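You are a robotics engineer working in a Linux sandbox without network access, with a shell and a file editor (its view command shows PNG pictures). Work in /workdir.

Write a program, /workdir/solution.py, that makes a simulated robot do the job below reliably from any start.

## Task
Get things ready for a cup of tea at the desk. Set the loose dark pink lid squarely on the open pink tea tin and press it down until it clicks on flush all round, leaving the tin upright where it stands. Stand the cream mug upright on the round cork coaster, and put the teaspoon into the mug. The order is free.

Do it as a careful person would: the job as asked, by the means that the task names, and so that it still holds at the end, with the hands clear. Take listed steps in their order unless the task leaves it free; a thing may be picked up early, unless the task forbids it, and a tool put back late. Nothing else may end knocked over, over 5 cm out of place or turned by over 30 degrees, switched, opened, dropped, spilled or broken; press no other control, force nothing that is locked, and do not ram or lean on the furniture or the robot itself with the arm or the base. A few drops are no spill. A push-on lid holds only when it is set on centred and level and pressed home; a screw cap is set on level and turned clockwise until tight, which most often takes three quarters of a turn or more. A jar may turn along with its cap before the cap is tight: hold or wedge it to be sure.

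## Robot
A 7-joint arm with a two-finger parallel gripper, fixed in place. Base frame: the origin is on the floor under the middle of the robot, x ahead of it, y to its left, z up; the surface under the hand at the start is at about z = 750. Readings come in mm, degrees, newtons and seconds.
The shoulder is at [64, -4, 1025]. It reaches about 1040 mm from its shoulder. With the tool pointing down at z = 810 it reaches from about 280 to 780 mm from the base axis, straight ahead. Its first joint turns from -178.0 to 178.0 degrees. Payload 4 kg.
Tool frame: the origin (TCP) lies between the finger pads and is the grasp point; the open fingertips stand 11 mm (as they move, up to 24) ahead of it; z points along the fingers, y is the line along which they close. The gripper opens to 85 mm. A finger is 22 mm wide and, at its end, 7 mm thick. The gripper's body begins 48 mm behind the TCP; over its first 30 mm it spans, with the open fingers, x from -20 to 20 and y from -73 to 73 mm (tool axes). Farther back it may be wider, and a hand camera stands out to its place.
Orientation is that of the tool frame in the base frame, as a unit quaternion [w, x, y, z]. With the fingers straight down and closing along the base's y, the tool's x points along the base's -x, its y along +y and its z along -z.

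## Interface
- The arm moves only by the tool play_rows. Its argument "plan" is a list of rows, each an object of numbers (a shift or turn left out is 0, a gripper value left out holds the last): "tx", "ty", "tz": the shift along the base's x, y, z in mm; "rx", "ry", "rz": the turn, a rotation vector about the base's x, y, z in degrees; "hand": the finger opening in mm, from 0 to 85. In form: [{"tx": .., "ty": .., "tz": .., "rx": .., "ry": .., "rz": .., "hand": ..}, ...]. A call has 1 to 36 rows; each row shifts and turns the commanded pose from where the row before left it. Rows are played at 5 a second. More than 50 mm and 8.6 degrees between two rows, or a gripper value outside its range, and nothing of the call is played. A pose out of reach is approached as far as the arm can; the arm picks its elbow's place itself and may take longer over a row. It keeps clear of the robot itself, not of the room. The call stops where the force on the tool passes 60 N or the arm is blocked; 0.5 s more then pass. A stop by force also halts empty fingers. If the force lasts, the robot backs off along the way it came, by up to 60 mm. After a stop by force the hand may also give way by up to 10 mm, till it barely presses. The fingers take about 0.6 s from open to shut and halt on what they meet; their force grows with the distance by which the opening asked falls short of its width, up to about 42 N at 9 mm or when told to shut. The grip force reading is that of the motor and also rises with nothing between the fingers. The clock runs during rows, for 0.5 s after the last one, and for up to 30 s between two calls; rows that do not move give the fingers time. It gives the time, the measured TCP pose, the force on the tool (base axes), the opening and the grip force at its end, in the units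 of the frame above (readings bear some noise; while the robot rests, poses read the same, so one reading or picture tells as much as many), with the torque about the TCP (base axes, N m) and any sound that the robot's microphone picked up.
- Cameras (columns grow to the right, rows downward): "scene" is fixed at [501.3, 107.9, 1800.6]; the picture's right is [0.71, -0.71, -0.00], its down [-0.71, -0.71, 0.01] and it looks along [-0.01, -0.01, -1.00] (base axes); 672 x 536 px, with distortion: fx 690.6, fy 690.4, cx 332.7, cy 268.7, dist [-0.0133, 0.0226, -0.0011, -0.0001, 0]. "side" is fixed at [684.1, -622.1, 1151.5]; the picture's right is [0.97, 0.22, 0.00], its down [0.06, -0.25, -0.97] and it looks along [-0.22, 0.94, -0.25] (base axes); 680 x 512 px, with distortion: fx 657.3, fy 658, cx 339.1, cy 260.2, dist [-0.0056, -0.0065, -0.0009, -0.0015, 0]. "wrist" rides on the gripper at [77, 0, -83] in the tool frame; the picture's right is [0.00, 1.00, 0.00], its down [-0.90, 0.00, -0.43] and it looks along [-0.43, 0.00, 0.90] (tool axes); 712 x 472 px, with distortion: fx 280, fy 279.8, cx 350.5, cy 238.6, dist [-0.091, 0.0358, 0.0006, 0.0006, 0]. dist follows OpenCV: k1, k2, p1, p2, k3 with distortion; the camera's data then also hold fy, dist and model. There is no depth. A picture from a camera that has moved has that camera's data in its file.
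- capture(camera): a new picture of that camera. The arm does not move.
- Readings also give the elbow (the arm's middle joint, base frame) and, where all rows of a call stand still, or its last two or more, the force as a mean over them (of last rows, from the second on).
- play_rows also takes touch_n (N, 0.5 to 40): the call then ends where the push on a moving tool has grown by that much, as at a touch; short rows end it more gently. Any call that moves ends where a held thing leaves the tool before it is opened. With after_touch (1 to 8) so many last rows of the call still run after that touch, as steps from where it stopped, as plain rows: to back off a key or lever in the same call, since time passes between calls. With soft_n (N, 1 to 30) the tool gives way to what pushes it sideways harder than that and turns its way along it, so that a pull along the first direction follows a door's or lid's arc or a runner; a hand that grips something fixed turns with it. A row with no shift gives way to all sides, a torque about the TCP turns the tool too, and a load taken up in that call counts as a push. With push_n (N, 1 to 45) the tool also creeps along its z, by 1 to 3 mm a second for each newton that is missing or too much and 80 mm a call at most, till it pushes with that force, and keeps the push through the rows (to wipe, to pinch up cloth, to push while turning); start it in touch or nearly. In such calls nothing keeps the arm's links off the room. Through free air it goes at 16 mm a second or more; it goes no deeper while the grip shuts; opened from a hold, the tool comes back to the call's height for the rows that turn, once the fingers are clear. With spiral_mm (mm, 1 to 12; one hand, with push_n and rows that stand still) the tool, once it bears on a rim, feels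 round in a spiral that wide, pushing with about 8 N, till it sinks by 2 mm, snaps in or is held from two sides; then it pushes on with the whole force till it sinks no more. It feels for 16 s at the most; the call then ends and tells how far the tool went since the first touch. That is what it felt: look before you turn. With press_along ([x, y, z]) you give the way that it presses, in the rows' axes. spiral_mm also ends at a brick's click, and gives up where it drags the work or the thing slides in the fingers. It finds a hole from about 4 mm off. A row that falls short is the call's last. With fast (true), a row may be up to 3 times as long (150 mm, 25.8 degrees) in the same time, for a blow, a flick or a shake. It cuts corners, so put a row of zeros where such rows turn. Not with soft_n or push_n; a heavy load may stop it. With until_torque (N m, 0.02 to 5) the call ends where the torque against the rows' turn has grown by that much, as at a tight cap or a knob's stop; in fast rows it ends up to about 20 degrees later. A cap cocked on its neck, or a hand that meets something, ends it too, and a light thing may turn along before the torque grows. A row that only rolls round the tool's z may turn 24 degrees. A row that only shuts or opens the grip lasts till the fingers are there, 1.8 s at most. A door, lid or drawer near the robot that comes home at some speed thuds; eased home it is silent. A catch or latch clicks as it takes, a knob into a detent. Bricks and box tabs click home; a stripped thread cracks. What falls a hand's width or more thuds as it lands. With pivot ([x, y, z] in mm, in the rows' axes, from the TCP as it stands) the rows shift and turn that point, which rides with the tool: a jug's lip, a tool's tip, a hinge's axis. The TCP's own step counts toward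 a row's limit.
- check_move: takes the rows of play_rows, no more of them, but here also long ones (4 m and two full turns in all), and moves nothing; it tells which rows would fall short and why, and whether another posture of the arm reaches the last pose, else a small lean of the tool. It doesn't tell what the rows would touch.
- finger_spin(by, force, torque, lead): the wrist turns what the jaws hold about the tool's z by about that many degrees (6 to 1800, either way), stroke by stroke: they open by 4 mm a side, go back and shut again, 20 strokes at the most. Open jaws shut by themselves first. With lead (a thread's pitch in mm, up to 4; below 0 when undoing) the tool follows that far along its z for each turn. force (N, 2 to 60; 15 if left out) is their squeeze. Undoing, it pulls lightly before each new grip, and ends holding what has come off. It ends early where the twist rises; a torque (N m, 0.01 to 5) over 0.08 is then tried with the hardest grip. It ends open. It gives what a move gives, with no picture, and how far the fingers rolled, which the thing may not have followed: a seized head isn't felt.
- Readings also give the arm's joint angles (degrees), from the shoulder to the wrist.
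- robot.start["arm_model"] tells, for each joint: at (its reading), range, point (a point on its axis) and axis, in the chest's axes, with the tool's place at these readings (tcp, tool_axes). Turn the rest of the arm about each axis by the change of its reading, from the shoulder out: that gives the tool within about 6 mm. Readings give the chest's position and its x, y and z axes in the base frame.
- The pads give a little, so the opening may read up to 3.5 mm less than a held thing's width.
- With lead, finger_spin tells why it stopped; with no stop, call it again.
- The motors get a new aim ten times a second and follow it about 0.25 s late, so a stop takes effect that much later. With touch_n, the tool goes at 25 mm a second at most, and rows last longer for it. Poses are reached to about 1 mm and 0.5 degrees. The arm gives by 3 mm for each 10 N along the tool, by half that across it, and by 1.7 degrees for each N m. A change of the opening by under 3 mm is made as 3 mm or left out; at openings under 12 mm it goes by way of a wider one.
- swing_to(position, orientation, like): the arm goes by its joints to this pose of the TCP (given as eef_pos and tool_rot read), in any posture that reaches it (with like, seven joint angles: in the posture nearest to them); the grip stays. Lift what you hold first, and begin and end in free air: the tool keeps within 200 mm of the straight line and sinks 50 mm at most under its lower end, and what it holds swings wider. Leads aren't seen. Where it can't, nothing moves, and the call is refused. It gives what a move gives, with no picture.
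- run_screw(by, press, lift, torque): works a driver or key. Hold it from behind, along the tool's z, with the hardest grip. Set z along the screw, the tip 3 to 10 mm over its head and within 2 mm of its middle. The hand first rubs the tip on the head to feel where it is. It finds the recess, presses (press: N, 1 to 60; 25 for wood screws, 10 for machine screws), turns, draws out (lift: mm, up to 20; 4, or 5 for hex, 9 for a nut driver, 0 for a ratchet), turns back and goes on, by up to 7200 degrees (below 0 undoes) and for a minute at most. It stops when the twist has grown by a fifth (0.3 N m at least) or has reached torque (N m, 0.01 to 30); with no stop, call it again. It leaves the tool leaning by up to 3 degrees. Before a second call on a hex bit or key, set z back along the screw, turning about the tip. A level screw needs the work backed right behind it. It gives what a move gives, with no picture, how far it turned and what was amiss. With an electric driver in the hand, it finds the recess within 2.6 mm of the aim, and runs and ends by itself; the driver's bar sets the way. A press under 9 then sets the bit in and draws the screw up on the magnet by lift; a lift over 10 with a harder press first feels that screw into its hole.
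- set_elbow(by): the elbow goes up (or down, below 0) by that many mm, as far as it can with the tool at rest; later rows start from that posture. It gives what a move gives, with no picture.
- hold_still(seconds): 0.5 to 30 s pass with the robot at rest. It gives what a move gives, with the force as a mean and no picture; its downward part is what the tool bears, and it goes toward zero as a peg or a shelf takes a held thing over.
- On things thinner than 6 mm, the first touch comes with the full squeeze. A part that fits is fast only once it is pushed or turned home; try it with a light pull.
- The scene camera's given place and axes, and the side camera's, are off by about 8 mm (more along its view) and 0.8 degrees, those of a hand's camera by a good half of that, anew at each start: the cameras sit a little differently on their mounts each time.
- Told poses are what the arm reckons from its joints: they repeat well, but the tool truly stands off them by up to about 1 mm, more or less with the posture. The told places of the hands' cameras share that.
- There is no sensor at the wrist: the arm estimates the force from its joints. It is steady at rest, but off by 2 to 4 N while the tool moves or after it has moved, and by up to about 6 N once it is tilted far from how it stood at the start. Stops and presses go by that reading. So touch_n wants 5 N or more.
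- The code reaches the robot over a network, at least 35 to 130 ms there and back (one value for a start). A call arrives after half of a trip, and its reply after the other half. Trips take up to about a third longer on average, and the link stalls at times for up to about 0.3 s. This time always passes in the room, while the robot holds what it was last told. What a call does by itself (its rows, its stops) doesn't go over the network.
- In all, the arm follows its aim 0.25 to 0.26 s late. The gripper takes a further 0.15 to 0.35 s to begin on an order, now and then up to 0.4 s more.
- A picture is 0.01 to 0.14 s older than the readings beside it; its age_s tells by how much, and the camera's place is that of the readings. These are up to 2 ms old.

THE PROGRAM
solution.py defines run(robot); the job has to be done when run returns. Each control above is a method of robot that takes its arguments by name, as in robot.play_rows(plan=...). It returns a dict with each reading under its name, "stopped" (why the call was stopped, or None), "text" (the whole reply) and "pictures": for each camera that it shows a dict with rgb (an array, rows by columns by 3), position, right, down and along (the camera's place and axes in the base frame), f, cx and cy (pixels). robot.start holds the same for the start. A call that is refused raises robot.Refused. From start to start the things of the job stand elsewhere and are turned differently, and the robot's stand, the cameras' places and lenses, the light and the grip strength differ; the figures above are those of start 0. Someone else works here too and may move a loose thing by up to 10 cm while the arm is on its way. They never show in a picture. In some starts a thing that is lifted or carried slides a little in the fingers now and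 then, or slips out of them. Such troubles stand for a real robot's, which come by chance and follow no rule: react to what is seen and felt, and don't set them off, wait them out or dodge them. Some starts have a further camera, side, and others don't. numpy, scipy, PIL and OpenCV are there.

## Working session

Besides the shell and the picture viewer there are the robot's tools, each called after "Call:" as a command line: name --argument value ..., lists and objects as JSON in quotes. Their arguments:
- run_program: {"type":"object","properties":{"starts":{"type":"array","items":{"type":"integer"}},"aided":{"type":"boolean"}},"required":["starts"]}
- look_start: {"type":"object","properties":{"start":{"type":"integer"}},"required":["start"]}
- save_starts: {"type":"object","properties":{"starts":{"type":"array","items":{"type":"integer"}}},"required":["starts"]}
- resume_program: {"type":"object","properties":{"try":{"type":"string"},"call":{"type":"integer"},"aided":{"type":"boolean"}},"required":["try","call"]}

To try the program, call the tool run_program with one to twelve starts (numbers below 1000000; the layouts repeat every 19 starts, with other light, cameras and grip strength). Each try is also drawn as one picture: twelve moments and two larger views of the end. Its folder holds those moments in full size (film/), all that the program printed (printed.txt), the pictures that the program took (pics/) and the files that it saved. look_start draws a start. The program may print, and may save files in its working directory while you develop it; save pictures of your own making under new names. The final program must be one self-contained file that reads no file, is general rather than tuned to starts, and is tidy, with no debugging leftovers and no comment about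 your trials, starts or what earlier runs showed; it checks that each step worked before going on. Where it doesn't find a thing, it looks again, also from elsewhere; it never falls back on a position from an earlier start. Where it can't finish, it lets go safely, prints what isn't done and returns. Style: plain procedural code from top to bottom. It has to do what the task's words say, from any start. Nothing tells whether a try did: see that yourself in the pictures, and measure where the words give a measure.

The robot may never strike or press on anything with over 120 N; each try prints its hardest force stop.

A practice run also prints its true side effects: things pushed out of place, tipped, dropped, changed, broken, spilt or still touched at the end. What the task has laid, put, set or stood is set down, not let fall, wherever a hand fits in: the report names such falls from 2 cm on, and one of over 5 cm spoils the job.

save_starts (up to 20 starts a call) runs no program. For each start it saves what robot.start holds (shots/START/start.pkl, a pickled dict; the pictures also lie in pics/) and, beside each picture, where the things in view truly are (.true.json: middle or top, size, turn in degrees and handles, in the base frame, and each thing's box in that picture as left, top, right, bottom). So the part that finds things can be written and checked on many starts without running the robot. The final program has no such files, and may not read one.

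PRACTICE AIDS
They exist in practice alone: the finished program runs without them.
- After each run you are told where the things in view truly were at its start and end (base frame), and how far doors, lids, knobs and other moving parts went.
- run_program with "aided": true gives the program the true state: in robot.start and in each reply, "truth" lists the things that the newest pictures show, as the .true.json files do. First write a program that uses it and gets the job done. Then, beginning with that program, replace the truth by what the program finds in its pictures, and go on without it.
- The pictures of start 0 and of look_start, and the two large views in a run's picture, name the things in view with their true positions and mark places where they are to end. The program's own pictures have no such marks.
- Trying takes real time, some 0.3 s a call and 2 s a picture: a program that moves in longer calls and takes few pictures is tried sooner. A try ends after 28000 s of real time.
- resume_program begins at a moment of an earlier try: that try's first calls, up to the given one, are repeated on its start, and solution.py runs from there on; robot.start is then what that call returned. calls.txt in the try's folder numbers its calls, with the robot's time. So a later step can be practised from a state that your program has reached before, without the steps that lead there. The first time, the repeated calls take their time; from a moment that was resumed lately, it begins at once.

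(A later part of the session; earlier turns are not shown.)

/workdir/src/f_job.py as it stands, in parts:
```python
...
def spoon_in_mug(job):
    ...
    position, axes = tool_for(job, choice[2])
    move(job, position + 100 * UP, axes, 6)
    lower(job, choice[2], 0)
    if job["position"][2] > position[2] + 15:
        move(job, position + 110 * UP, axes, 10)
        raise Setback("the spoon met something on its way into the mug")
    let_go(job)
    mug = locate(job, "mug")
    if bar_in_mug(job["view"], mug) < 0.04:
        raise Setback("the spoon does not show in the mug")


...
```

```bash
cd /workdir && cat src/a_head.py src/c_motion.py src/e_handle.py
```

```text
"""Get a desk ready for tea: mug on the coaster, lid on the tin, teaspoon in the mug.

Lengths are in mm, angles in degrees, forces in N. The pose of a thing is
[x, y, z, yaw, pitch, roll], where z is the height of its foot.
"""
from itertools import product

import cv2
import numpy as np
from scipy.ndimage import gaussian_filter, gaussian_filter1d, map_coordinates, maximum_filter1d
from scipy.optimize import least_squares
from scipy.spatial import cKDTree
from scipy.spatial.transform import Rotation

DESK_Z = 750.0
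UP = np.array([0.0, 0.0, 1.0])
X, Y, Z, ROLL, PITCH, YAW = range(6)

# Top outline of each upright thing as a rounded square: half width, corner radius, height.
SHAPES = {
    "coaster": (49.8, 49.8, 6.0),
    "mug": (37.8, 37.8, 94.5),
    "mug floor": (33.0, 33.0, 8.0),
    "tin": (35.9, 13.0, 112.5),
    "lid": (38.0, 15.0, 16.7),
}
# The teaspoon as it lies: distance from its middle towards the bowl, half width, height.
SPOON = np.array([
    [-70, 0.5, 1.5], [-68.5, 3.2, 1.7], [-65, 4.5, 2], [-40, 4, 5.5], [-20, 3.1, 8.5], [0, 2.1, 11.5],
    [14, 2, 13], [22, 2.4, 11], [26, 6, 9], [31, 10.6, 7.5], [37, 13.2, 6.5], [45, 14.1, 6],
    [54, 13, 6.5], [62, 9.8, 7.5], [67.5, 5.3, 8.5], [69.5, 0.5, 9]])
# Edges of an open finger pad as the hand camera sees them: from, to (y from the pad's face), samples.
PAD_EDGES = [((9.7, 5.5, 9), (9.7, 1.5, 9), 10), ((6, 0.04, 11), (-6, 0.04, 11), 12),
             ((-11, 0.02, 5), (-11, 0.02, -20), 18)]
# The hand behind its fingers, as boxes in the tool frame: body, base, wrist, two cameras, plug.
HAND_BOXES = [((-20, -73, -92), (20, 73, -48)), ((-38, -38, -130), (38, 38, -90)),
              ((-45, -45, -200), (45, 45, -130)), ((38, -22, -120), (98, 22, -76)),
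              ((45, -46, -165), (75, 46, -127)), ((-59, -22, -120), (-38, 22, -74))]
CAMERA_IN_HAND = np.array([77.0, 0.0, -83.0])
OPEN = 85.0
PINCH_OPENING = 22.0
HELD_WIDTH = {"lid": (72.0, 84.0), "mug": (70.0, 83.0), "spoon": (0.8, 14.0)}
CLUTTER_HEIGHT = 40.0
LID_HOME = 98.0
ATTEMPTS = 5


class Setback(Exception):
    """A step did not go as planned."""


# ---------------------------------------------------------------- moving the arm

def hand_turn(heading, lean=0.0):
    """The tool's axes with its camera side at this bearing and its fingers leant that way from straight down."""
    return turn(UP, heading) @ turn([0, 1, 0], -lean) @ np.diag([1.0, -1.0, -1.0])


def joints_for(job, position, axes):
    """The elbow-up joint angles of a tool pose, and by how many degrees they stay inside their limits."""
    upper, fore, hand = job["links"]
    wrist = position - hand * axes[:, 2] - job["shoulder"]
    span = np.linalg.norm(wrist)
    bend = np.arccos(np.clip((span ** 2 - upper ** 2 - fore ** 2) / (2 * upper * fore), -1, 1))
    pitch = np.arccos(wrist[2] / span) - np.arctan2(fore * np.sin(bend), upper + fore * np.cos(bend))
    forearm = turn(UP, bearing(wrist)) @ turn([0, 1, 0], np.degrees(pitch + bend))
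    a, b, c = Rotation.from_matrix(forearm.T @ axes).as_euler("ZYZ", degrees=True)
    angles = np.array([bearing(wrist), np.degrees(pitch), 0, np.degrees(bend), -a, b, wrap(180 - c)])
    low, high = job["limits"].T
    return angles, min((angles - low).min(), (high - angles).min(), b - 5)


def note(job, reply):
    """Keep the readings of a reply."""
    job["clicked"] |= "snap" in reply.get("text", "")
    job.update(position=np.array(reply["eef_pos"], float), width=reply["width"], reply=reply,
               axes=Rotation.from_quat(np.roll(reply["tool_rot"], -1)).as_matrix())


def rows_through(job, poses, pace):
    """Rows from the present pose through the given ones, at most pace mm long."""
    rows, position, axes = [], job["position"], job["axes"]
    for next_position, next_axes in poses:
        shift = next_position - position
        twist = Rotation.from_matrix(next_axes @ axes.T).as_rotvec(degrees=True)
        count = int(max(np.linalg.norm(shift) / pace, np.linalg.norm(twist) / 8)) + 1
        rows += [dict(zip(("tx", "ty", "tz", "rx", "ry", "rz"), (np.r_[shift, twist] / count).tolist()))] * count
        position, axes = next_position, next_axes
    return rows


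def play(job, rows, **options):
    """Play rows and check that the load is still there; tells why the arm stopped early, if it did."""
    for first in range(0, len(rows), 36):
        note(job, job["robot"].play_rows(plan=rows[first:first + 36], **options))
        if job["load"] and job["width"] < HELD_WIDTH[job["load"]][0]:
            name, job["load"] = job["load"], None
            job["things"][name] = np.r_[load_pose(job)[:2], job["desk"], 0, 0, 0]
            raise Setback(f"the {name} slipped out of the fingers")
        if job["reply"]["stopped"]:
            break
    return job["reply"]["stopped"]


def move(job, position, axes=None, pace=35, **options):
    """Go straight to a pose."""
    return play(job, rows_through(job, [(position, job["axes"] if axes is None else axes)], pace), **options)


def set_opening(job, width):
    play(job, [{"hand": float(width)}, {}])


def arc(job, start, end):
    """Poses between two poses, round the robot and with the wrist rolled the way that its joint allows."""
    ends = []
    for position, axes in (start, end):
        offset = position - job["shoulder"]
        tilt = Rotation.align_vectors([axes[:, 2]], [-UP])[0]
        roll = wrap(bearing(tilt.inv().apply(axes[:, 0])) - bearing(offset))
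        joint = joints_for(job, position, axes)[0][6]
        ends.append(np.r_[np.hypot(*offset[:2]), bearing(offset), offset[2], joint + wrap(roll - joint), tilt.as_rotvec(degrees=True)])
    change = np.abs(ends[1] - ends[0])
    count = int(max(np.linalg.norm(end[0] - start[0]) / 30, np.hypot(change[1] + change[3], np.linalg.norm(change[4:])) / 7.5)) + 1
    return [(job["shoulder"] + s[0] * level(s[1]) + s[2] * UP, turn(s[4:], 1) @ hand_turn(s[1] + s[3]))
            for s in np.linspace(*ends, count + 1)]


def hand_points(job, width, fingers=True):
    """Points on the hand and on what it holds, in the tool frame."""
    points = [box(low, high) for low, high in HAND_BOXES]
    if fingers:
        y, tip = width / 2, fingertip(width)
        finger = np.vstack([box((-11, y, tip - 38), (11, y + 13, tip)), box((-15, y, -48), (15, y + 28, tip - 38))])
        points += [finger, finger * [1, -1, 1]]
    if job["load"]:
        points.append(body(job["load"]) @ job["hold"][1].T + job["hold"][0])
    return np.vstack(points)


def obstacles(job, *ignored):
    """A search tree of the surfaces of the known things."""
    points = [placed(body(name), pose) for name, pose in job["things"].items() if name not in (job["load"], *ignored)]
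    return cKDTree(np.vstack(points + [np.zeros((0, 3))]))


def gap(tree, points, limit=40.0):
    """The least distance of points from those of a tree, up to a limit."""
    return min(tree.query(points, distance_upper_bound=limit)[0].min(), limit)


def choose(job, options, width, *ignored):
    """The best of (cost, position, axes, ...) options that the arm reaches and that leaves the hand room."""
    hand, tree = hand_points(job, width), obstacles(job, *ignored)
    best, best_cost = None, np.inf
    for cost, position, axes, *rest in sorted(options, key=lambda option: option[0]):
        if cost >= best_cost:
            break
        spare = min(joints_for(job, position + rise * UP, axes)[1] for rise in (0, 60))
        room = gap(tree, hand @ axes.T + position) if spare > 12 else 0
        cost += 2 * max(32 - spare, 0) + 2 * max(30 - room, 0)
        if room > 7 and cost < best_cost:
            best, best_cost = (position, axes, *rest), cost
    return best


def travel(job, position, axes):
    """Go up, across and down to a pose, just high enough to clear the things on the desk."""
    hand, tree = hand_points(job, job["width"]), obstacles(job)
    ends = [(job["position"], job["axes"]), (position, axes)]
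    for height in job["desk"] + CLUTTER_HEIGHT + np.arange(0, 200, 15):
        path = [(p + max(height - p[2] - (hand @ a[2]).min(), 0) * UP, a) for p, a in arc(job, *ends)]
        if all(gap(tree, hand @ a.T + p, 20) > 15 for p, a in path):
            break
    stopped = play(job, rows_through(job, path + ends[1:], 35))
    if stopped or np.linalg.norm(position - job["position"]) > 8:
        raise Setback(f"the arm did not get where it should ({stopped})")


# ---------------------------------------------------------------- handling things

def tool_for(job, pose):
    """The tool pose that brings the load to a pose."""
    axes = axes_of(pose) @ job["hold"][1].T
    return pose[:3] - axes @ job["hold"][0], axes


def load_pose(job):
    return pose_of(job["position"] + job["axes"] @ job["hold"][0], job["axes"] @ job["hold"][1])


def set_hold(job, pose):
    job["hold"] = (pose[:3] - job["position"]) @ job["axes"], job["axes"].T @ axes_of(pose)


def check_hold(job, view):
    """Measure how the load sits between the fingers, as it may have slid or swung."""
    name, expected = job["load"], load_pose(job)
    shape, free = {"lid": ("lid", [X, Y, Z, PITCH, YAW]), "mug": ("mug floor", [X, Y, Z]),
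                   "spoon": ("spoon", [X, Y, PITCH, YAW])}[name]
    pinch = (job["position"] + job["axes"][:, 2] * (fingertip(job["width"]) - 5), job["axes"])
    best, best_share = None, 0.4
    for swing, ahead, out in product((0, 9, -9, 18, -18), (0, 7, -7), (0, 7) if Z in free else (0,)):
        pose, share = fit(view, shape, shifted(expected, np.r_[ahead, 0, out, 0, swing, 0], *pinch), free, pinch)
        if share > best_share:
            best, best_share = pose, share + 0.1
        if best_share > 0.9:
            break
    if best is None:
        raise Setback(f"the {name} does not sit well between the fingers")
    set_hold(job, best)


def pick(job, name, position, axes, opening):
    """Take a thing by the given grasp, after a last look from just above it, and lift it clear."""
    pose, rise = job["things"][name], 65 if name == "mug" else 45
    if opening < OPEN:
        set_opening(job, opening)
    travel(job, position + rise * UP, axes)
    now, share = fit(look(job), name, pose, [X, Y] if name == "mug" else [X, Y, YAW])
    if share < 0.5 or apart(now, pose) > 6:
        raise Setback(f"the {name} is no longer where it was")
    twist = turn(UP, now[3] - pose[3])
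    position, axes = now[:3] + twist @ (position - pose[:3]), twist @ axes
    move(job, position + (rise - 20) * UP, axes, 10)
    move(job, position + 6 * UP, axes, 5, touch_n=9) or move(job, position, axes, 2, touch_n=7)
    if job["position"][2] > position[2] + 3:
        raise Setback(f"the fingers met something above the {name}")
    set_opening(job, 0)
    if not HELD_WIDTH[name][0] < job["width"] < HELD_WIDTH[name][1]:
        raise Setback(f"the fingers missed the {name}")
    job["things"][name], job["load"] = now, name
    set_hold(job, now)
    move(job, position + CLUTTER_HEIGHT * UP, axes, 12)


def lower(job, pose, beyond):
    """Bring the load down to a pose and feel on a little further; tells whether it came to rest."""
    position, axes = tool_for(job, pose)
    if job["position"][2] > position[2] + 6 and move(job, position + 5 * UP, axes, 5, touch_n=8):
        return True
    return bool(move(job, position - beyond * UP, axes, 1.2, touch_n=6))


def hover(job, pose, height):
    """Carry the load to a height above a pose, and see to it that it hangs true there."""
    for _ in range(3):
        position, axes = tool_for(job, pose)
        travel(job, position + height * UP, axes)
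        check_hold(job, look(job))
        if np.linalg.norm(tool_for(job, pose)[0] - position) < 6:
            return
    raise Setback(f"the {job['load']} keeps sliding between the fingers")


def let_go(job):
    """Part the fingers, draw the hand up out of the way and open it."""
    if job["load"]:
        job["things"][job["load"]] = load_pose(job)
    job["load"] = None
    opening = np.clip(job["width"] + 10, 16, OPEN)
    set_opening(job, opening)
    move(job, job["position"] + 65 * UP, pace=15)
    if opening < OPEN:
        set_opening(job, OPEN)


def put_down(job, pose):
    """Set the load down at a pose and let go of it."""
    position, axes = tool_for(job, pose)
    travel(job, position + CLUTTER_HEIGHT * UP, axes)
    lower(job, pose, 6)
    let_go(job)
```

```bash
cd /workdir && cat src/d_look.py src/z_dev.py build.sh lg.py
```

```text
# ---------------------------------------------------------------- looking

def look(job):
    """A picture of the hand camera, taken at rest."""
    play(job, [{}])
    picture = job["robot"].capture(camera="wrist")["pictures"]["wrist"]
    return dict(mounted(picture, job["mount"]), hand=(job["position"], job["axes"], job["width"]))


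def scene_view(job):
    return mounted(job["robot"].capture(camera="scene")["pictures"]["scene"])


def stand_aside(job, way):
    """Take the arm, elbow up, to one side of the desk and high above it."""
    position, axes = job["shoulder"] + 420 * level(way) + 30 * UP, hand_turn(way)
    if job["position"][2] < position[2] - 60 or job["load"]:
        travel(job, position, axes)
    if not job["load"]:
        note(job, job["robot"].swing_to(position=position.tolist(), like=joints_for(job, position, axes)[0].tolist(),
                                        orientation=np.roll(Rotation.from_matrix(axes).as_quat(), 1).tolist()))


def survey(job):
    """Sweep the hand camera over the desk, and find from the fingers in its pictures how it truly sits."""
    views = []
    for way in (-8, 10, 28, 46, 64, 82, 70, 50, 30, 10):
        travel(job, job["shoulder"] + 600 * level(way) - 50 * UP, hand_turn(way, 25))
        views.append(look(job))
        blend = dict(views[-1], rgb=np.mean([view["rgb"] for view in views], 0))
        mount = solve_mount(blend) if len(views) >= 6 else None
        if mount is not None:
            job.update(mount=mount, survey=views)
            return
    raise Setback("the hand camera does not show the fingers clearly")


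def measure(job, view, name, near):
    """The exact pose of a thing that the view shows round a place, or None."""
    free = [X, Y] if name in ("mug", "coaster") else [X, Y, YAW]
    for score, guess in search(view, name, near, 190, 1.5):
        pose, share = fit(view, name, guess, free + [Z])
        if abs(pose[2] - job["desk"]) < (8 if name == "spoon" else 3):
            pose, share = fit(view, name, np.r_[pose[:2], job["desk"], pose[3:]], free)
        familiar = name in job["things"] and apart(pose, job["things"][name]) < 6
        if share > 0.55 and score + share > (0.9 if familiar else 1.2) and abs(pose[2] - near[2]) < 30:
            if name == "mug":
                pose[3] = handle_bearing(view, pose)
            job["view"] = view
            return pose
    return None


def vantage(job, near, swings=(0, -45, 45)):
    """A tool pose from which the hand camera looks straight down on a place, with the load kept over the desk."""
    way = bearing(near[:3] - job["shoulder"])
    if job["load"]:
        turns = [(abs(a) / 4, turn(UP, a) @ job["axes"]) for a in range(-180, 180, 15)]
    else:
        turns = [(abs(a) / 2 + abs(lean - 20), hand_turn(way + a, lean)) for a in swings for lean in range(0, 55, 5)]
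    asides = {"mug": [(35, 0, 0)], "spoon": [(-20, 70, 0), (-20, -70, 0)]}.get(job["load"], [(0, 0, 0)])
    height = job["desk"] + {None: 160, "mug": CLUTTER_HEIGHT}.get(job["load"], 140)
    hand, options = hand_points(job, job["width"]), []
    for (cost, axes), aside, rise in product(turns, asides, (0, 100)):
        position = np.r_[(near[:3] - axes @ (CAMERA_IN_HAND + aside))[:2], height + rise - (hand @ axes[2]).min()]
        overhang = max((near[:3] - position) @ level(way), 0) if job["load"] in ("lid", "spoon") else 0
        options.append((cost + rise + overhang, position, axes))
    return choose(job, options, job["width"])


def inspect(job, name, near):
    """Look down on a place, then on the thing seen near it; gives its pose or None."""
    for _ in range(3):
        stance = vantage(job, near)
        if stance is None:
            return None
        travel(job, *stance)
        pose = measure(job, look(job), name, near)
        if pose is None:
            return None
        job["things"][name] = pose
        if apart(pose, near) < 15:
            return pose
        near = pose
    return None


def likely_places(job, name, views):
    """Where these views seem to show a thing, the likeliest place first."""
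    found = []
    for view in views:
        centre, reach = (view["origin"], 330) if "hand" in view else (job["shoulder"] + 400 * level(35), 700)
        found += search(view, name, np.r_[centre[:2], job["desk"]], reach, 2.0)
    return [pose for score, pose in sorted(found, key=lambda item: -item[0]) if score > 0.4]


def hints(job, name):
    """Places where a thing may be: where it was, where earlier pictures show it, then where new ones do."""
    if name in job["things"]:
        last = job["things"][name]
        yield last
        yield np.r_[last[:2], job["desk"]]
        if job["load"]:
            yield from (last[:3] + 90 * level(way) for way in (35, 155, 275))
            return
    else:
        yield from likely_places(job, name, [job["scene"]])[:1]
        yield from likely_places(job, name, job["survey"])
    for side, ways in ((-25, range(-20, 101, 20)), (80, range(90, -11, -20))):
        stand_aside(job, side)
        yield from likely_places(job, name, [scene_view(job)])
        for way in ways:
            travel(job, job["shoulder"] + 600 * level(way) - 20 * UP, hand_turn(way + 90, 15))
            yield from likely_places(job, name, [look(job)])[:1]


def locate(job, name):
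    """The pose of a thing as it is now."""
    tried = []
    for near in hints(job, name):
        if 300 < apart(near, job["shoulder"]) < 960 and sum(apart(near, place) < 40 for place in tried) < 2:
            tried.append(near)
            pose = inspect(job, name, near)
            if pose is not None:
                return pose
    raise Setback(f"the {name} is nowhere to be seen")




# ---- dev only
import pickle as _pk, time as _tm, traceback as _tb
np.set_printoptions(precision=1,suppress=True,linewidth=200)
_L=[];_V=[];_N=[0]
def LOG(*a): _L.append(' '.join(str(x) for x in a))
class _Proxy:
    def __init__(s,r): s.r=r; s.start=r.start; s.Refused=r.Refused
    def __getattr__(s,n):
        def f(**k):
            r=getattr(s.r,n)(**k); _N[0]+=1
            if 'eef_pos' in r:
                skip=('clock','eef_pos','tool_rot','force','torque','width','grip_force','joint','elbow','chest','mean force')
                ex=[l for l in r['text'].split('\n') if not l.startswith(skip)]; ex=[l[:70] for l in ex]
                LOG('#%d'%_N[0],n[:4],len(k.get('plan',[])),{a:b for a,b in k.items() if a not in('plan','like','position','orientation')} or '',r['eef_pos'],'F',r['force'],'w',r['width'],'J',np.round(r['joint angles']).astype(int),*ex)
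            return r
        return f
def _wrap(name,fmt):
    g=globals()[name]
    def f(*a,**k):
        r=g(*a,**k); t=fmt(a,r)
        if t: LOG('   ',name,*t)
        return r
    globals()[name]=f
def _keep(a,r):
    r['n']=_N[0]; j=a[0]
    _V.append(dict(r,things={k:v.copy() for k,v in j['things'].items()},load=j['load'],held=load_pose(j) if j['load'] else None)); return ('pic',_N[0])
_wrap('look',_keep)
_wrap('fit',lambda a,r:(a[1],r[0],'d',r[0]-a[2],'%.2f'%r[1]))
_wrap('search',lambda a,r:(a[1],*['%.2f %s'%(s,p[[0,1,3]]) for s,p in r[:2]]))
_wrap('set_hold',lambda a,r:(a[0]['load'],a[0]['hold'][0],Rotation.from_matrix(np.diag([1,-1,-1])@a[0]['hold'][1]).as_euler('YXZ',degrees=True)))
_wrap('bar_in_mug',lambda a,r:('%.3f'%r,))
_wrap('solve_mount',lambda a,r:(r,))
_wrap('handle_bearing',lambda a,r:(r,))
_run=run
_si=Setback.__init__
def _init(s,*a): LOG('!!! SETBACK',*a); _si(s,*a)
Setback.__init__=_init
def run(robot):
    t=_tm.process_time()
    try: _run(_Proxy(robot))
    except Exception: print(_tb.format_exc()[-700:])
    LOG('cpu',_tm.process_time()-t)
    open('log.txt','w').write('\n'.join(_L)+'\n'); _pk.dump(_V,open('views.pkl','wb'))
#!/bin/bash
# build.sh [dev]: concatenates the sources; lib.py is always the clean program
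cd /workdir; cat src/a_head.py src/b_vision.py src/b2_fit.py src/b3_cal.py src/c_motion.py src/d_look.py src/e_handle.py src/f_job.py > lib.py
if [ "$1" = dev ]; then cat lib.py src/z_dev.py $2 > solution.py; else cp lib.py solution.py; fi
python3 -c "import solution"
# lg.py RUN [from] [to] : compact log
import sys,re
L=open(sys.argv[1]+'/log.txt').read().split('\n');a=int(sys.argv[2]) if len(sys.argv)>2 else 0;b=int(sys.argv[3]) if len(sys.argv)>3 else 9999
full=len(sys.argv)>4
n=0;out=[];nf=0
for l in L:
    m=re.match(r'#(\d+)',l)
    if m: n=int(m[1])
    if not a<=n<=b or 'look pic' in l: continue
    l=re.sub(r' +',' ',l).replace('[ ','[').replace(' ]',']').replace(', ',' ')
    if m and not full and not re.search('stopped|heard|push|short',l): continue
    if m and re.match(r'#\d+ play 1 \[',l) and 'heard' not in l: continue
    if l.startswith(' fit'):
        nf=nf+1 if out and ' fit' in out[-1][:9] and out[-1].split()[2]==l.split()[1] else 1
        if nf>1:
            prev=out.pop()
            if float(prev.split(' x')[0].split()[-1])>float(l.split()[-1]): l=' '+prev.split(' x')[0].split(' ',1)[1]
            l+=' x%d'%nf
    if l.startswith(' search') and not full: continue
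    out.append(l[:150] if m else '%d%s'%(n,l))
print('\n'.join(out))
```

```bash
cd /workdir && cat src/b_vision.py src/b2_fit.py src/b3_cal.py
```

```text
# ---------------------------------------------------------------- geometry

def wrap(angle, period=360.0):
    return (angle + period / 2) % period - period / 2


def level(angle):
    """The level unit vector with this bearing."""
    return np.array([np.cos(np.radians(angle)), np.sin(np.radians(angle)), 0.0])


def bearing(vector):
    return np.degrees(np.arctan2(vector[1], vector[0]))


def turn(axis, angle):
    return Rotation.from_rotvec(np.asarray(axis, float) * angle, degrees=True).as_matrix()


def apart(a, b):
    """The level distance between two places."""
    return np.hypot(a[0] - b[0], a[1] - b[1])


def axes_of(pose):
    return Rotation.from_euler("ZYX", pose[3:], degrees=True).as_matrix()


def pose_of(position, axes):
    return np.r_[position, Rotation.from_matrix(axes).as_euler("ZYX", degrees=True)]


def shifted(pose, change, origin, axes):
    """A pose after a change: a shift along the given axes and a turn about them at the origin."""
    spin = turn(axes @ change[3:], 1)
    return pose_of(origin + axes @ change[:3] + spin @ (pose[:3] - origin), spin @ axes_of(pose))


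def placed(points, pose):
    """Points of a thing's own frame in the base frame."""
    return points @ axes_of(pose).T + pose[:3]


def outline(name):
    """Evenly spaced points round a thing's top outline, and their outward normals."""
    if name == "spoon":
        corners = np.vstack([SPOON * [1, -1, 1], SPOON[::-1]])
    else:
        half, radius, height = SHAPES[name]
        rays = np.array([level(a) for a in np.arange(1, 360, 2)])
        corners = np.sign(rays) * (half - radius) + rays * radius + height * UP
    corners = np.vstack([corners, corners[0]])
    run = np.r_[0, np.cumsum(np.linalg.norm(np.diff(corners, axis=0), axis=1))]
    stations = np.linspace(0, run[-1], 160, endpoint=False)
    points = np.column_stack([np.interp(stations, run, c) for c in corners.T])
    normals = np.cross(np.roll(points, -1, 0) - np.roll(points, 1, 0), UP)
    return points, normals / np.linalg.norm(normals, axis=1, keepdims=True)


def box(low, high):
    """Points about 8 mm apart on the faces of a box."""
    ticks = [np.linspace(a, b, int((b - a) / 8) + 2) for a, b in zip(low, high)]
    points = np.stack(np.meshgrid(*ticks), -1).reshape(-1, 3)
    return points[((points == low) | (points == high)).any(1)]


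def body(name):
    """Points on a thing's surface, in its own frame."""
    rim = outline(name)[0][::4]
    if name == "spoon":
        return rim
    wall = np.vstack([rim * [1.03, 1.03, s] for s in np.linspace(0, 1, int(rim[0, 2] / 8) + 2)])
    if name == "mug":
        return np.vstack([wall, box((39, -7, 20), (77, 7, 84))])
    return np.vstack([wall] + [rim * [s, s, 1] for s in (0.25, 0.5, 0.75)])


# ---------------------------------------------------------------- cameras

def mounted(picture, mount=np.zeros(6)):
    """A picture with its camera's place corrected by a shift and a turn in the camera's axes."""
    axes = Rotation.from_matrix(np.column_stack([picture[k] for k in ("right", "down", "along")]))
    return dict(picture, origin=picture["position"] + axes.apply(mount[:3]),
                axes=(axes * Rotation.from_rotvec(mount[3:], degrees=True)).as_matrix())


def project(view, points):
    """Pixels of points; those that the camera cannot see fall outside the picture."""
    q = (points - view["origin"]) @ view["axes"]
    x, y = (q[..., i] / np.maximum(q[..., 2], 1.0) for i in (0, 1))
    k1, k2, p1, p2, k3 = view.get("dist", np.zeros(5))
    r = x * x + y * y
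    gain = 1 + r * (k1 + r * (k2 + r * k3))
    u = view["cx"] + view["f"] * (x * gain + 2 * p1 * x * y + p2 * (r + 2 * x * x))
    v = view["cy"] + view.get("fy", view["f"]) * (y * gain + p1 * (r + 2 * y * y) + 2 * p2 * x * y)
    return np.where(((q[..., 2] > 1) & (r < 3))[..., None], np.stack([u, v], -1), -99.0)


def fingertip(width):
    """How far the fingertips stand ahead of the TCP at an opening."""
    return np.sqrt(57.15 ** 2 - (width / 2 - 6.3) ** 2) - 33.15


def behind_hand(view, points):
    """Which points the gripper hides from its own camera."""
    position, axes, width = view["hand"]
    eye, rays = (view["origin"] - position) @ axes, (points - view["origin"]) @ axes
    hidden = np.zeros(points.shape[:-1], bool)
    for x in (-12, 0, 12):
        part = (x - eye[0]) / np.minimum(rays[..., 0], -1e-6)
        out = np.abs(eye[1] + part * rays[..., 1]) - width / 2
        back = fingertip(width) - eye[2] - part * rays[..., 2]
        hidden |= (part < 1.1) & ((back > 75) | ((back > -2) & (out > -3) & (out < 16 + 0.6 * back)))
    return hidden


def sample(view, points):
    """The logarithm of the colour at a grid of points, and which of them the camera sees."""
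    pixels = project(view, points).astype(np.float32)
    rows, columns = view["rgb"].shape[:2]
    seen = ((pixels >= 0) & (pixels <= [columns - 1, rows - 1])).all(-1)
    if "hand" in view:
        seen &= ~behind_hand(view, points)
    colour = cv2.remap(view["rgb"].astype(np.float32), pixels, None, cv2.INTER_LINEAR,
                       borderMode=cv2.BORDER_REPLICATE)
    return np.log(colour + 12), seen


# ---------------------------------------------------------------- finding things

def ramp(value, zero, one):
    return np.clip((value - zero) / (one - zero), 0, 1)


def level_grid(centre, reach, step):
    ticks = np.arange(-reach, reach + step / 2, step)
    return np.stack(np.meshgrid(ticks, ticks, [0.0]), -1)[:, :, 0] + centre[:3]


def edge_field(colour, seen, sharp):
    """Edges as complex numbers: twice their direction, and a strength up to 1. Sharp leaves out soft shadows."""
    detail = cv2.GaussianBlur(colour, (0, 0), 0.7 if sharp else 0.9)
    if sharp:
        detail -= cv2.GaussianBlur(colour, (0, 0), 1.3)
    slope = np.gradient(detail, axis=1) + 1j * np.gradient(detail, axis=0)
    field = gaussian_filter((slope ** 2).mean(-1), 0.6)
    faint = 0.015 if sharp else 0.03
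    return cv2.erode(seen.astype(np.uint8), np.ones((7, 7))) * field / (np.abs(field) + faint ** 2)


def gather(image, offsets, weights=1.0):
    """At each pixel, the weighted mean of an image over a set of pixel offsets."""
    cells = np.rint(offsets[:, :2]).astype(int)
    reach = np.abs(cells).max()
    kernel = np.zeros((2 * reach + 1, 2 * reach + 1), np.float32)
    np.add.at(kernel, (cells[:, 1] + reach, cells[:, 0] + reach), weights / len(cells))
    return cv2.filter2D(np.ascontiguousarray(image, np.float32), -1, kernel, borderType=cv2.BORDER_REPLICATE)


def colour_match(name, colour, step):
    """From 0 to 1: whether the colours in and round a thing's outline are the thing's own."""
    points, normals = outline(name)
    grey, red, yellow = colour.mean(-1), colour[..., 0] - colour[..., 1], colour[..., 1] - colour[..., 2]
    bare = (cv2.blur(red, (5, 5)) < 0.13).astype(np.float32)
    around = np.vstack([points + normals * d for d in (10, 16, 22)]) / step
    within = np.vstack([points * s for s in (0.3, 0.5, 0.65, 0.8)]) / step
    share = gather(bare, around)
    on_desk = ramp(share, 0.05, 0.3)
    if name == "spoon":
        return ramp(share, 0.2, 0.55)
    lighter, redder, yellower = (gather(c, within) - gather(c * bare, around) / np.maximum(share, 0.01)
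                                 for c in (grey, red, yellow))
    if name == "lid":
        return on_desk * ramp(redder, 0.25, 0.45) * ramp(yellower, 0.2, 0.05)
    if name == "coaster":
        return on_desk * ramp(redder, 0.1, 0.2) * ramp(yellower, 0.12, 0.25) * ramp(lighter, -0.8, -0.45)
    if name == "mug":
        rim = gather(grey, points / step) - gather(grey, within)
        return on_desk * ramp(redder, 0.4, 0.3) * ramp(yellower, -0.02, 0.08) * ramp(rim, 0.1, 0.4)
    return on_desk * ramp(redder, 0.42, 0.3) * ramp(lighter, 0.0, -0.3)


def search(view, name, centre, reach, step):
    """Likely places of a thing round a centre at the height of its foot: (score, pose), best first."""
    points, normals = outline(name)
    grid = level_grid(centre, reach, step)
    colour, seen = sample(view, grid + points[:, 2].mean() * UP)
    edges = edge_field(colour, seen, sharp=name == "spoon")
    parts = [(points[:, 0] > 22, 1.0), (points[:, 0] <= 22, 1.3)] if name == "spoon" else [(slice(None), 1.0)]
    yaws = {"spoon": range(0, 360, 4), "lid": range(0, 90, 5), "tin": range(0, 90, 5)}.get(name, [0])
    if name == "mug":
        points = points - 2 * normals
    best, best_yaw = np.zeros(seen.shape), np.zeros(seen.shape)
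    for yaw in yaws:
        to_cells = turn(UP, yaw).T / step
        doubled = ((normals[:, 0] + 1j * normals[:, 1]) * np.exp(1j * np.radians(yaw))) ** 2
        match = np.min([gather(edges.real, points[part] @ to_cells, weight * doubled[part].real)
                        + gather(edges.imag, points[part] @ to_cells, weight * doubled[part].imag)
                        for part, weight in parts], axis=0)
        if name == "spoon":
            match += 0.06 - 0.4 * gather(np.abs(edges), (points + 11 * normals) @ to_cells)
        best_yaw[match > best] = yaw
        best = np.maximum(best, match)
    best *= colour_match(name, colour, step) * seen
    found = []
    for _ in range(3):
        peak = np.unravel_index(best.argmax(), best.shape)
        found.append((best[peak], np.r_[grid[peak], best_yaw[peak], 0, 0]))
        best[np.linalg.norm(grid - grid[peak], axis=-1) < 60] = 0
    return found


def edge_strength(name, colour, step):
    """How much each place on colour profiles, which run outward across an outline, looks like its edge."""
    slope = gaussian_filter1d(np.exp(colour), 0.45 / step, axis=1, order=1, mode="nearest") / step
    slope /= np.exp(colour).mean((1, 2), keepdims=True)
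    if name == "lid":
        return slope @ [-0.5, 1, -0.5]
    if name == "coaster":
        return slope[..., 2] - slope[..., 0]
    if name == "tin":
        return slope.mean(-1)
    if name == "mug floor":
        return 2 * gaussian_filter1d(colour.mean(-1), 1 / step, axis=1, order=2, mode="nearest", truncate=6) / step ** 2
    size = np.abs(slope).mean(-1)
    if name == "mug":
        half_wall = round(1.9 / step)
        return np.sqrt(np.roll(size, half_wall, 1) * np.roll(size, -half_wall, 1))
    return size


def fit(view, name, pose, free, frame=None):
    """Fit a pose to a thing's edges by the free shifts and turns; also gives the share of the outline that agrees."""
    rim, normals = outline(name)
    step, sideways, moves = 0.1, np.cross(UP, normals), np.eye(6)[free]
    frame = frame or (pose[:3], np.eye(3))
    for reach in (5, 3, 2):
        points = rim.copy()
        if name == "lid":
            eye = (view["origin"] - pose[:3]) @ axes_of(pose)
            points[((eye - rim) * normals).sum(1) > 0, 2] = -1
        ticks = np.arange(-reach - 3, reach + 3, step)
        lines = points[:, None] + ticks[:, None] * normals[:, None]
        strips = [sample(view, placed(lines + s * sideways[:, None], pose)) for s in (-0.7, 0, 0.7)]
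        strength = edge_strength(name, np.mean([s[0] for s in strips], 0), step) * (np.abs(ticks) <= reach)
        visible = strips[1][1].all(1)
        used = visible & (strength.max(1) > 0.03)
        if used.sum() < 30:
            return pose, 0.0
        edges = lines[np.arange(len(lines)), strength.argmax(1)][used]
        pixels = project(view, placed(edges, pose))
        along = project(view, placed(edges + sideways[used], pose)) - pixels
        across = along[:, ::-1] * [1, -1] / (along ** 2).sum(1, keepdims=True)

        def misses(values):
            trial = shifted(pose, values @ moves, *frame)
            return ((project(view, placed(points[used], trial)) - pixels) * across).sum(1)

        result = least_squares(misses, np.zeros(len(free)), loss="cauchy", f_scale=reach / 5)
        pose = shifted(pose, result.x @ moves, *frame)
    return pose, (np.abs(result.fun) < 1.0).sum() / max(visible.sum(), 80)


def handle_bearing(view, mug):
    """The way that the mug's handle points: where a cream bar runs out from its wall."""
    bearings = np.arange(360.0)
    strip = np.linspace([50, 0, 84], [72, 0, 70], 16)[:, None] + np.arange(-12, 12.5, 0.5)[:, None] * [0, 1, 0]
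    colour, seen = sample(view, np.array([strip.reshape(-1, 3) @ turn(UP, b).T for b in bearings]) + mug[:3])
    colour, seen = colour.reshape(-1, *strip.shape), seen.reshape(-1, *strip.shape[:2])
    colour = np.concatenate([colour, 2 * (colour[..., :1] - colour[..., 2:])], -1)
    across, along = (np.linalg.norm(gaussian_filter1d(colour, 0.8 / step, axis, 1), axis=-1) / step
                     for axis, step in ((2, 0.5), (1, 1.5)))
    edge = np.maximum(across - along, 0) / (across + 0.05) * seen
    match = edge[:, :, 8:16].max(2).mean(1) * edge[:, :, -16:-8].max(2).mean(1)
    middle, left, right = (colour[:, :, s].mean((1, 2)) for s in (slice(17, 32), slice(0, 6), slice(-6, None)))
    match *= 0.3 + ramp(middle[:, 3] - (left[:, 3] + right[:, 3]) / 2, -0.05, 0.15)
    match *= ramp(middle[:, 1] - np.maximum(left[:, 1], right[:, 1]), -0.8, -0.3)
    return bearings[gaussian_filter1d(match, 1.5, mode="wrap").argmax()]


def bar_in_mug(view, mug):
    """How sharply a bar, such as the handle of a spoon, stands out across the mug's smooth inner wall and rim."""
    rings = np.arange(26, 38)[:, None, None] * np.array([level(b) for b in range(360)])
    colour, _ = sample(view, mug[:3] + rings + SHAPES["mug"][2] * UP)
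    fine, coarse = (gaussian_filter1d(colour, width, axis=1, order=1, mode="wrap") for width in (1.2, 5))
    return np.median(maximum_filter1d(np.linalg.norm(fine - coarse, axis=-1), 21, mode="wrap"), axis=0).max()


def clutter_map(view, centre):
    """A search tree of the places round a centre where the view shows anything but bare desk."""
    grid = level_grid(centre, 200, 2.0)
    colour, seen = sample(view, grid + 4 * UP)
    red = cv2.blur(colour[..., 0] - colour[..., 1], (5, 5))
    odd = (np.abs(edge_field(colour, seen, sharp=True)) > 0.6) | (red > np.median(red[seen]) + 0.25)
    return cKDTree(grid[odd])


def solve_mount(picture):
    """The hand camera's mounting error, from where it shows the open fingers; None if they are unclear."""
    position, axes, opening = picture["hand"]
    grey = np.log(picture["rgb"].mean(-1) + 12)
    edges = np.vstack([np.linspace(a, b, count) for a, b, count in PAD_EDGES]) + [0, opening / 2, 0]
    ways = np.vstack([np.tile(np.subtract(b, a) / 100, (count, 1)) for a, b, count in PAD_EDGES])
    side = np.repeat([1, -1], len(edges))
    points, ways = (np.vstack([p, p * [1, -1, 1]]) @ axes.T for p in (edges, ways))
    pixels = project(mounted(picture), position + points)
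    inward = (project(mounted(picture), position + points + ways) - pixels)[:, ::-1] * [1, -1] * side[:, None]
    inward /= np.linalg.norm(inward, axis=1, keepdims=True)

    def darkening(image, places, gap):
        out, into = (map_coordinates(image, (places + s * inward).T[::-1], order=1, mode="nearest") for s in (-gap, gap))
        return out - into

    def misses(mount):
        gaps = ((project(mounted(picture, mount), position + points) - pixels) * inward).sum(1)
        return np.r_[gaps, mount / [20, 20, 20, 0.45, 0.45, 1]]

    shifts = np.mgrid[-50:51, -50:51].reshape(2, -1).T
    contrast = np.clip(darkening(grey, pixels + shifts[:, None], 2.5), -0.5, 0.5)
    for s in (1, -1):
        pixels[side == s] += shifts[contrast[side == s].sum(0).argmax()]
    mount = least_squares(misses, np.zeros(6)).x
    smooth = cv2.GaussianBlur(np.exp(grey), (0, 0), 0.7)
    for reach in (6, 3, 2):
        ticks = np.arange(-reach, reach, 0.05)
        pixels = project(mounted(picture, mount), position + points)
        slope = darkening(smooth, pixels + ticks[:, None, None] * inward, 0.75)
        pixels += ticks[slope.argmax(1), None] * inward
        mount = least_squares(misses, mount, loss="soft_l1", f_scale=0.5).x
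    return mount if np.percentile(np.abs(misses(mount)), 90) < 0.6 else None
```

```bash
cd /workdir && sed -i 's/bar_in_mug(job\["view"\], mug) < 0.04/bar_in_mug(job["view"], mug) < 0.09/' src/f_job.py && ./build.sh dev && grep -n "bar_in_mug" src/f_job.py
```

```text
187:    if bar_in_mug(job["view"], mug) < 0.09:
```

Call:
run_program --starts '[6,7,8,9]'

```text
start 6: the program ran to its end; ended at 542 s after 335 calls; force stops 0; side effects: none; picture: runs/010_start6/film.png
truly, at the start (base frame, mm): tea tin middle [490.0, 272.0, 806.0], turned -163.0 degrees; mug middle [902.0, -70.0, 797.0], turned 25.0 degrees; coaster middle [583.0, 380.0, 753.0], turned -123.0 degrees; teaspoon middle [304.0, 453.0, 757.0], turned 32.0 degrees; lid middle [452.0, 453.0, 759.0], turned -45.0 degrees
truly, at the end (base frame, mm): tea tin middle [491.0, 273.0, 806.0], turned -163.0 degrees; mug middle [912.0, -74.0, 797.0], turned 20.0 degrees; coaster middle [583.0, 380.0, 753.0], turned -123.0 degrees; teaspoon middle [526.0, 468.0, 758.0], turned 134.0 degrees; memory stick middle [642.0, 482.0, 754.0], turned 25.0 degrees; lid middle [491.0, 273.0, 857.0], turned -73.0 degrees; eraser middle [635.0, 557.0, 755.0], turned -37.0 degrees; mouse battery cover middle [736.0, 449.0, 777.0], turned -37.0 degrees; left mouse button middle [753.0, 496.0, 775.0], slid to -0.0 (shut 0.0, open 1.0); mouse middle [749.0, 467.0, 759.0], turned -37.0 degrees; scroll wheel middle [766.0, 489.0, 773.0], turned to 0.0 degrees (shut 0.0, open 360.0); right mouse button middle [776.0, 479.0, 775.0], slid to -0.0 (shut 0.0, open 1.0); pen middle [799.0, 375.0, 755.0], turned 35.0 degrees; wide desk drawer key middle [551.0, 178.0, 685.0], turned to -0.0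 degrees (shut 0.0, open 90.0); wide desk drawer middle [346.0, 588.0, 636.0], slid to 0.0 (shut 0.0, open 340.0); notebook cover middle [920.0, 311.0, 767.0], turned to -0.0 degrees (shut 0.0, open 170.0)
truly, parts that move: wide desk drawer key turns from 0 (shut) to 90 (open) degrees: -0 at the start, -0 to -0 on the way, -0 at the end; small desk drawer slides from 0 (shut) to 340 (open) mm: 0 at the start, 0 to 0 on the way, 0 at the end; small desk drawer key turns from 0 (shut) to 90 (open) degrees: -0 at the start, -0 to -0 on the way, -0 at the end; notebook cover turns from 0 (shut) to 170 (open) degrees: -0 at the start, -0 to -0 on the way, -0 at the end; right mouse button slides from 0 (shut) to 1 (open) mm: -0 at the start, -0 to -0 on the way, -0 at the end; scroll wheel turns from 0 (shut) to 360 (open) degrees: 0 at the start, 0 to 0 on the way, 0 at the end; left mouse button slides from 0 (shut) to 1 (open) mm: -0 at the start, -0 to -0 on the way, -0 at the end; wide desk drawer slides from 0 (shut) to 340 (open) mm: 0 at the start, 0 to 0 on the way, 0 at the end
Setback: the coaster is nowhere to be seen
Setback: the coaster is nowhere to be seen
Setback: the coaster is nowhere to be seen
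Setback: the coaster is nowhere to be seen
Setback: the coaster is nowhere to be seen
Setback: the spoon slipped out of the fingers
Setback: the fingers met something above the spoon
Setback: the spoon is no longer where it was
Setback: the spoon is no longer where it was
Setback: the arm did not get where it should (None)
Not done: the mug on the coaster, the spoon in the mug.

start 7: the program ran to its end; ended at 305 s after 200 calls; force stops 0; side effects: tea tin was pushed out of place; picture: runs/010_start7/film.png
truly, at the start (base frame, mm): tea tin middle [514.0, 335.0, 806.0], turned -138.0 degrees; mug middle [839.0, 22.0, 797.0], turned 171.0 degrees; coaster middle [666.0, 222.0, 753.0], turned -146.0 degrees; teaspoon middle [378.0, 516.0, 757.0], turned -120.0 degrees
truly, at the end (base frame, mm): tea tin middle [477.0, 377.0, 806.0], turned -140.0 degrees; mug middle [659.0, 206.0, 803.0], turned -114.0 degrees; coaster middle [666.0, 222.0, 753.0], turned -146.0 degrees; teaspoon middle [667.0, 239.0, 824.0], turned -88.0 degrees; lid middle [477.0, 377.0, 857.0], turned 40.0 degrees; pen middle [764.0, 340.0, 755.0], turned 35.0 degrees; mouse battery cover middle [700.0, 414.0, 777.0], turned -37.0 degrees; wide desk drawer key middle [516.0, 142.0, 685.0], turned to -0.0 degrees (shut 0.0, open 90.0); memory stick middle [607.0, 447.0, 754.0], turned 25.0 degrees; mouse middle [714.0, 432.0, 759.0], turned -37.0 degrees; right mouse button middle [740.0, 443.0, 775.0], slid to -0.0 (shut 0.0, open 1.0); scroll wheel middle [731.0, 454.0, 773.0], turned to 0.0 degrees (shut 0.0, open 360.0); left mouse button middle [718.0, 460.0, 775.0], slid to -0.0 (shut 0.0, open 1.0); notebook cover middle [884.0, 276.0, 767.0],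 turned to -0.0 degrees (shut 0.0, open 170.0); leather notebook middle [883.0, 277.0, 758.0], turned -49.0 degrees; eraser middle [600.0, 522.0, 755.0], turned -37.0 degrees
truly, parts that move: small desk drawer key turns from 0 (shut) to 90 (open) degrees: -0 at the start, -0 to -0 on the way, -0 at the end; wide desk drawer key turns from 0 (shut) to 90 (open) degrees: -0 at the start, -0 to -0 on the way, -0 at the end; small desk drawer slides from 0 (shut) to 340 (open) mm: 0 at the start, 0 to 0 on the way, 0 at the end; notebook cover turns from 0 (shut) to 170 (open) degrees: -0 at the start, -0 to -0 on the way, -0 at the end; right mouse button slides from 0 (shut) to 1 (open) mm: -0 at the start, -0 to -0 on the way, -0 at the end; scroll wheel turns from 0 (shut) to 360 (open) degrees: 0 at the start, 0 to 0 on the way, 0 at the end; left mouse button slides from 0 (shut) to 1 (open) mm: -0 at the start, -0 to -0 on the way, -0 at the end; wide desk drawer slides from 0 (shut) to 340 (open) mm: 0 at the start, 0 to 0 on the way, 0 at the end
Setback: the lid does not sit squarely on the tin
All is ready for tea.

start 8: the program ran to its end; ended at 307 s after 185 calls; force stops 0; side effects: none; picture: runs/010_start8/film.png
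truly, at the start (base frame, mm): tea tin middle [443.0, 360.0, 806.0], turned 129.0 degrees; mug middle [745.0, 41.0, 797.0], turned 97.0 degrees; coaster middle [587.0, 238.0, 753.0], turned -149.0 degrees; teaspoon middle [305.0, 445.0, 757.0], turned -23.0 degrees
truly, at the end (base frame, mm): tea tin middle [444.0, 362.0, 806.0], turned 130.0 degrees; mug middle [586.0, 254.0, 803.0], turned 95.0 degrees; coaster middle [587.0, 238.0, 753.0], turned -149.0 degrees; teaspoon middle [584.0, 252.0, 824.0], turned -80.0 degrees; lid middle [444.0, 362.0, 857.0], turned -50.0 degrees; wide desk drawer key middle [516.0, 213.0, 685.0], turned to -0.0 degrees (shut 0.0, open 90.0); pen middle [764.0, 410.0, 755.0], turned 35.0 degrees; mouse battery cover middle [700.0, 484.0, 777.0], turned -37.0 degrees; memory stick middle [607.0, 518.0, 754.0], turned 25.0 degrees; mouse middle [714.0, 502.0, 759.0], turned -37.0 degrees; right mouse button middle [740.0, 514.0, 775.0], slid to -0.0 (shut 0.0, open 1.0); left mouse button middle [718.0, 531.0, 775.0], slid to -0.0 (shut 0.0, open 1.0); scroll wheel middle [731.0, 525.0, 773.0], turned to 0.0 degrees (shut 0.0, open 360.0); notebook cover middle [884.0, 346.0, 767.0], turned to -0.0 degrees (shut 0.0, open 170.0); leather notebook middle [883.0, 348.0, 758.0], turned -49.0 degrees; eraser middle [600.0, 593.0, 755.0], turned -37.0 degrees
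truly, parts that move: small desk drawer slides from 0 (shut) to 340 (open) mm: 0 at the start, 0 to 0 on the way, 0 at the end; wide desk drawer key turns from 0 (shut) to 90 (open) degrees: -0 at the start, -0 to -0 on the way, -0 at the end; small desk drawer key turns from 0 (shut) to 90 (open) degrees: -0 at the start, -0 to -0 on the way, -0 at the end; notebook cover turns from 0 (shut) to 170 (open) degrees: -0 at the start, -0 to -0 on the way, -0 at the end; right mouse button slides from 0 (shut) to 1 (open) mm: -0 at the start, -0 to -0 on the way, -0 at the end; left mouse button slides from 0 (shut) to 1 (open) mm: -0 at the start, -0 to -0 on the way, -0 at the end; scroll wheel turns from 0 (shut) to 360 (open) degrees: 0 at the start, 0 to 0 on the way, 0 at the end; wide desk drawer slides from 0 (shut) to 340 (open) mm: 0 at the start, 0 to 0 on the way, 0 at the end
Setback: the lid did not go over the rim of the tin
Setback: the mug slipped out of the fingers
All is ready for tea.

start 9: the program ran to its end; ended at 245 s after 145 calls; force stops 0; side effects: none; picture: runs/010_start9/film.png
truly, at the start (base frame, mm): tea tin middle [417.0, 276.0, 806.0], turned 106.0 degrees; mug middle [822.0, -127.0, 797.0], turned 170.0 degrees; coaster middle [641.0, 225.0, 753.0], turned -88.0 degrees; teaspoon middle [444.0, 594.0, 757.0], turned -29.0 degrees; wide desk drawer key middle [480.0, 178.0, 685.0], turned to -0.0 degrees (shut 0.0, open 90.0)
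truly, at the end (base frame, mm): tea tin middle [418.0, 274.0, 806.0], turned 105.0 degrees; mug middle [625.0, 234.0, 803.0], turned 155.0 degrees; coaster middle [641.0, 225.0, 753.0], turned -88.0 degrees; teaspoon middle [641.0, 242.0, 824.0], turned -89.0 degrees; pen middle [728.0, 375.0, 755.0], turned 35.0 degrees; wide desk drawer key middle [480.0, 178.0, 685.0], turned to -0.0 degrees (shut 0.0, open 90.0); mouse battery cover middle [665.0, 449.0, 777.0], turned -37.0 degrees; notebook cover middle [849.0, 311.0, 767.0], turned to -0.0 degrees (shut 0.0, open 170.0); leather notebook middle [848.0, 312.0, 758.0], turned -49.0 degrees; mouse middle [679.0, 467.0, 759.0], turned -37.0 degrees; lid middle [376.0, 371.0, 759.0], turned -37.0 degrees; memory stick middle [572.0, 482.0, 754.0], turned 25.0 degrees; right mouse button middle [705.0, 479.0, 775.0], slid to -0.0 (shut 0.0, open 1.0); scroll wheel middle [696.0, 489.0, 773.0], turned to 0.0 degrees (shut 0.0, open 360.0); left mouse button middle [683.0, 496.0, 775.0], slid to -0.0 (shut 0.0, open 1.0); eraser middle [565.0, 557.0, 755.0], turned -37.0 degrees
truly, parts that move: wide desk drawer key turns from 0 (shut) to 90 (open) degrees: -0 at the start, -0 to -0 on the way, -0 at the end; small desk drawer key turns from 0 (shut) to 90 (open) degrees: -0 at the start, -0 to -0 on the way, -0 at the end; small desk drawer slides from 0 (shut) to 340 (open) mm: 0 at the start, 0 to 0 on the way, 0 at the end; notebook cover turns from 0 (shut) to 170 (open) degrees: -0 at the start, -0 to -0 on the way, -0 at the end; right mouse button slides from 0 (shut) to 1 (open) mm: -0 at the start, -0 to -0 on the way, -0 at the end; scroll wheel turns from 0 (shut) to 360 (open) degrees: 0 at the start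, 0 to 0 on the way, 0 at the end; left mouse button slides from 0 (shut) to 1 (open) mm: -0 at the start, -0 to -0 on the way, -0 at the end; wide desk drawer slides from 0 (shut) to 340 (open) mm: 0 at the start, 0 to 0 on the way, 0 at the end
Setback: the lid did not go over the rim of the tin
Setback: the lid slipped out of the fingers
Setback: there is no room to take the lid
Setback: there is no room to take the lid
Setback: there is no room to take the lid
Not done: the lid pressed onto the tin.
```

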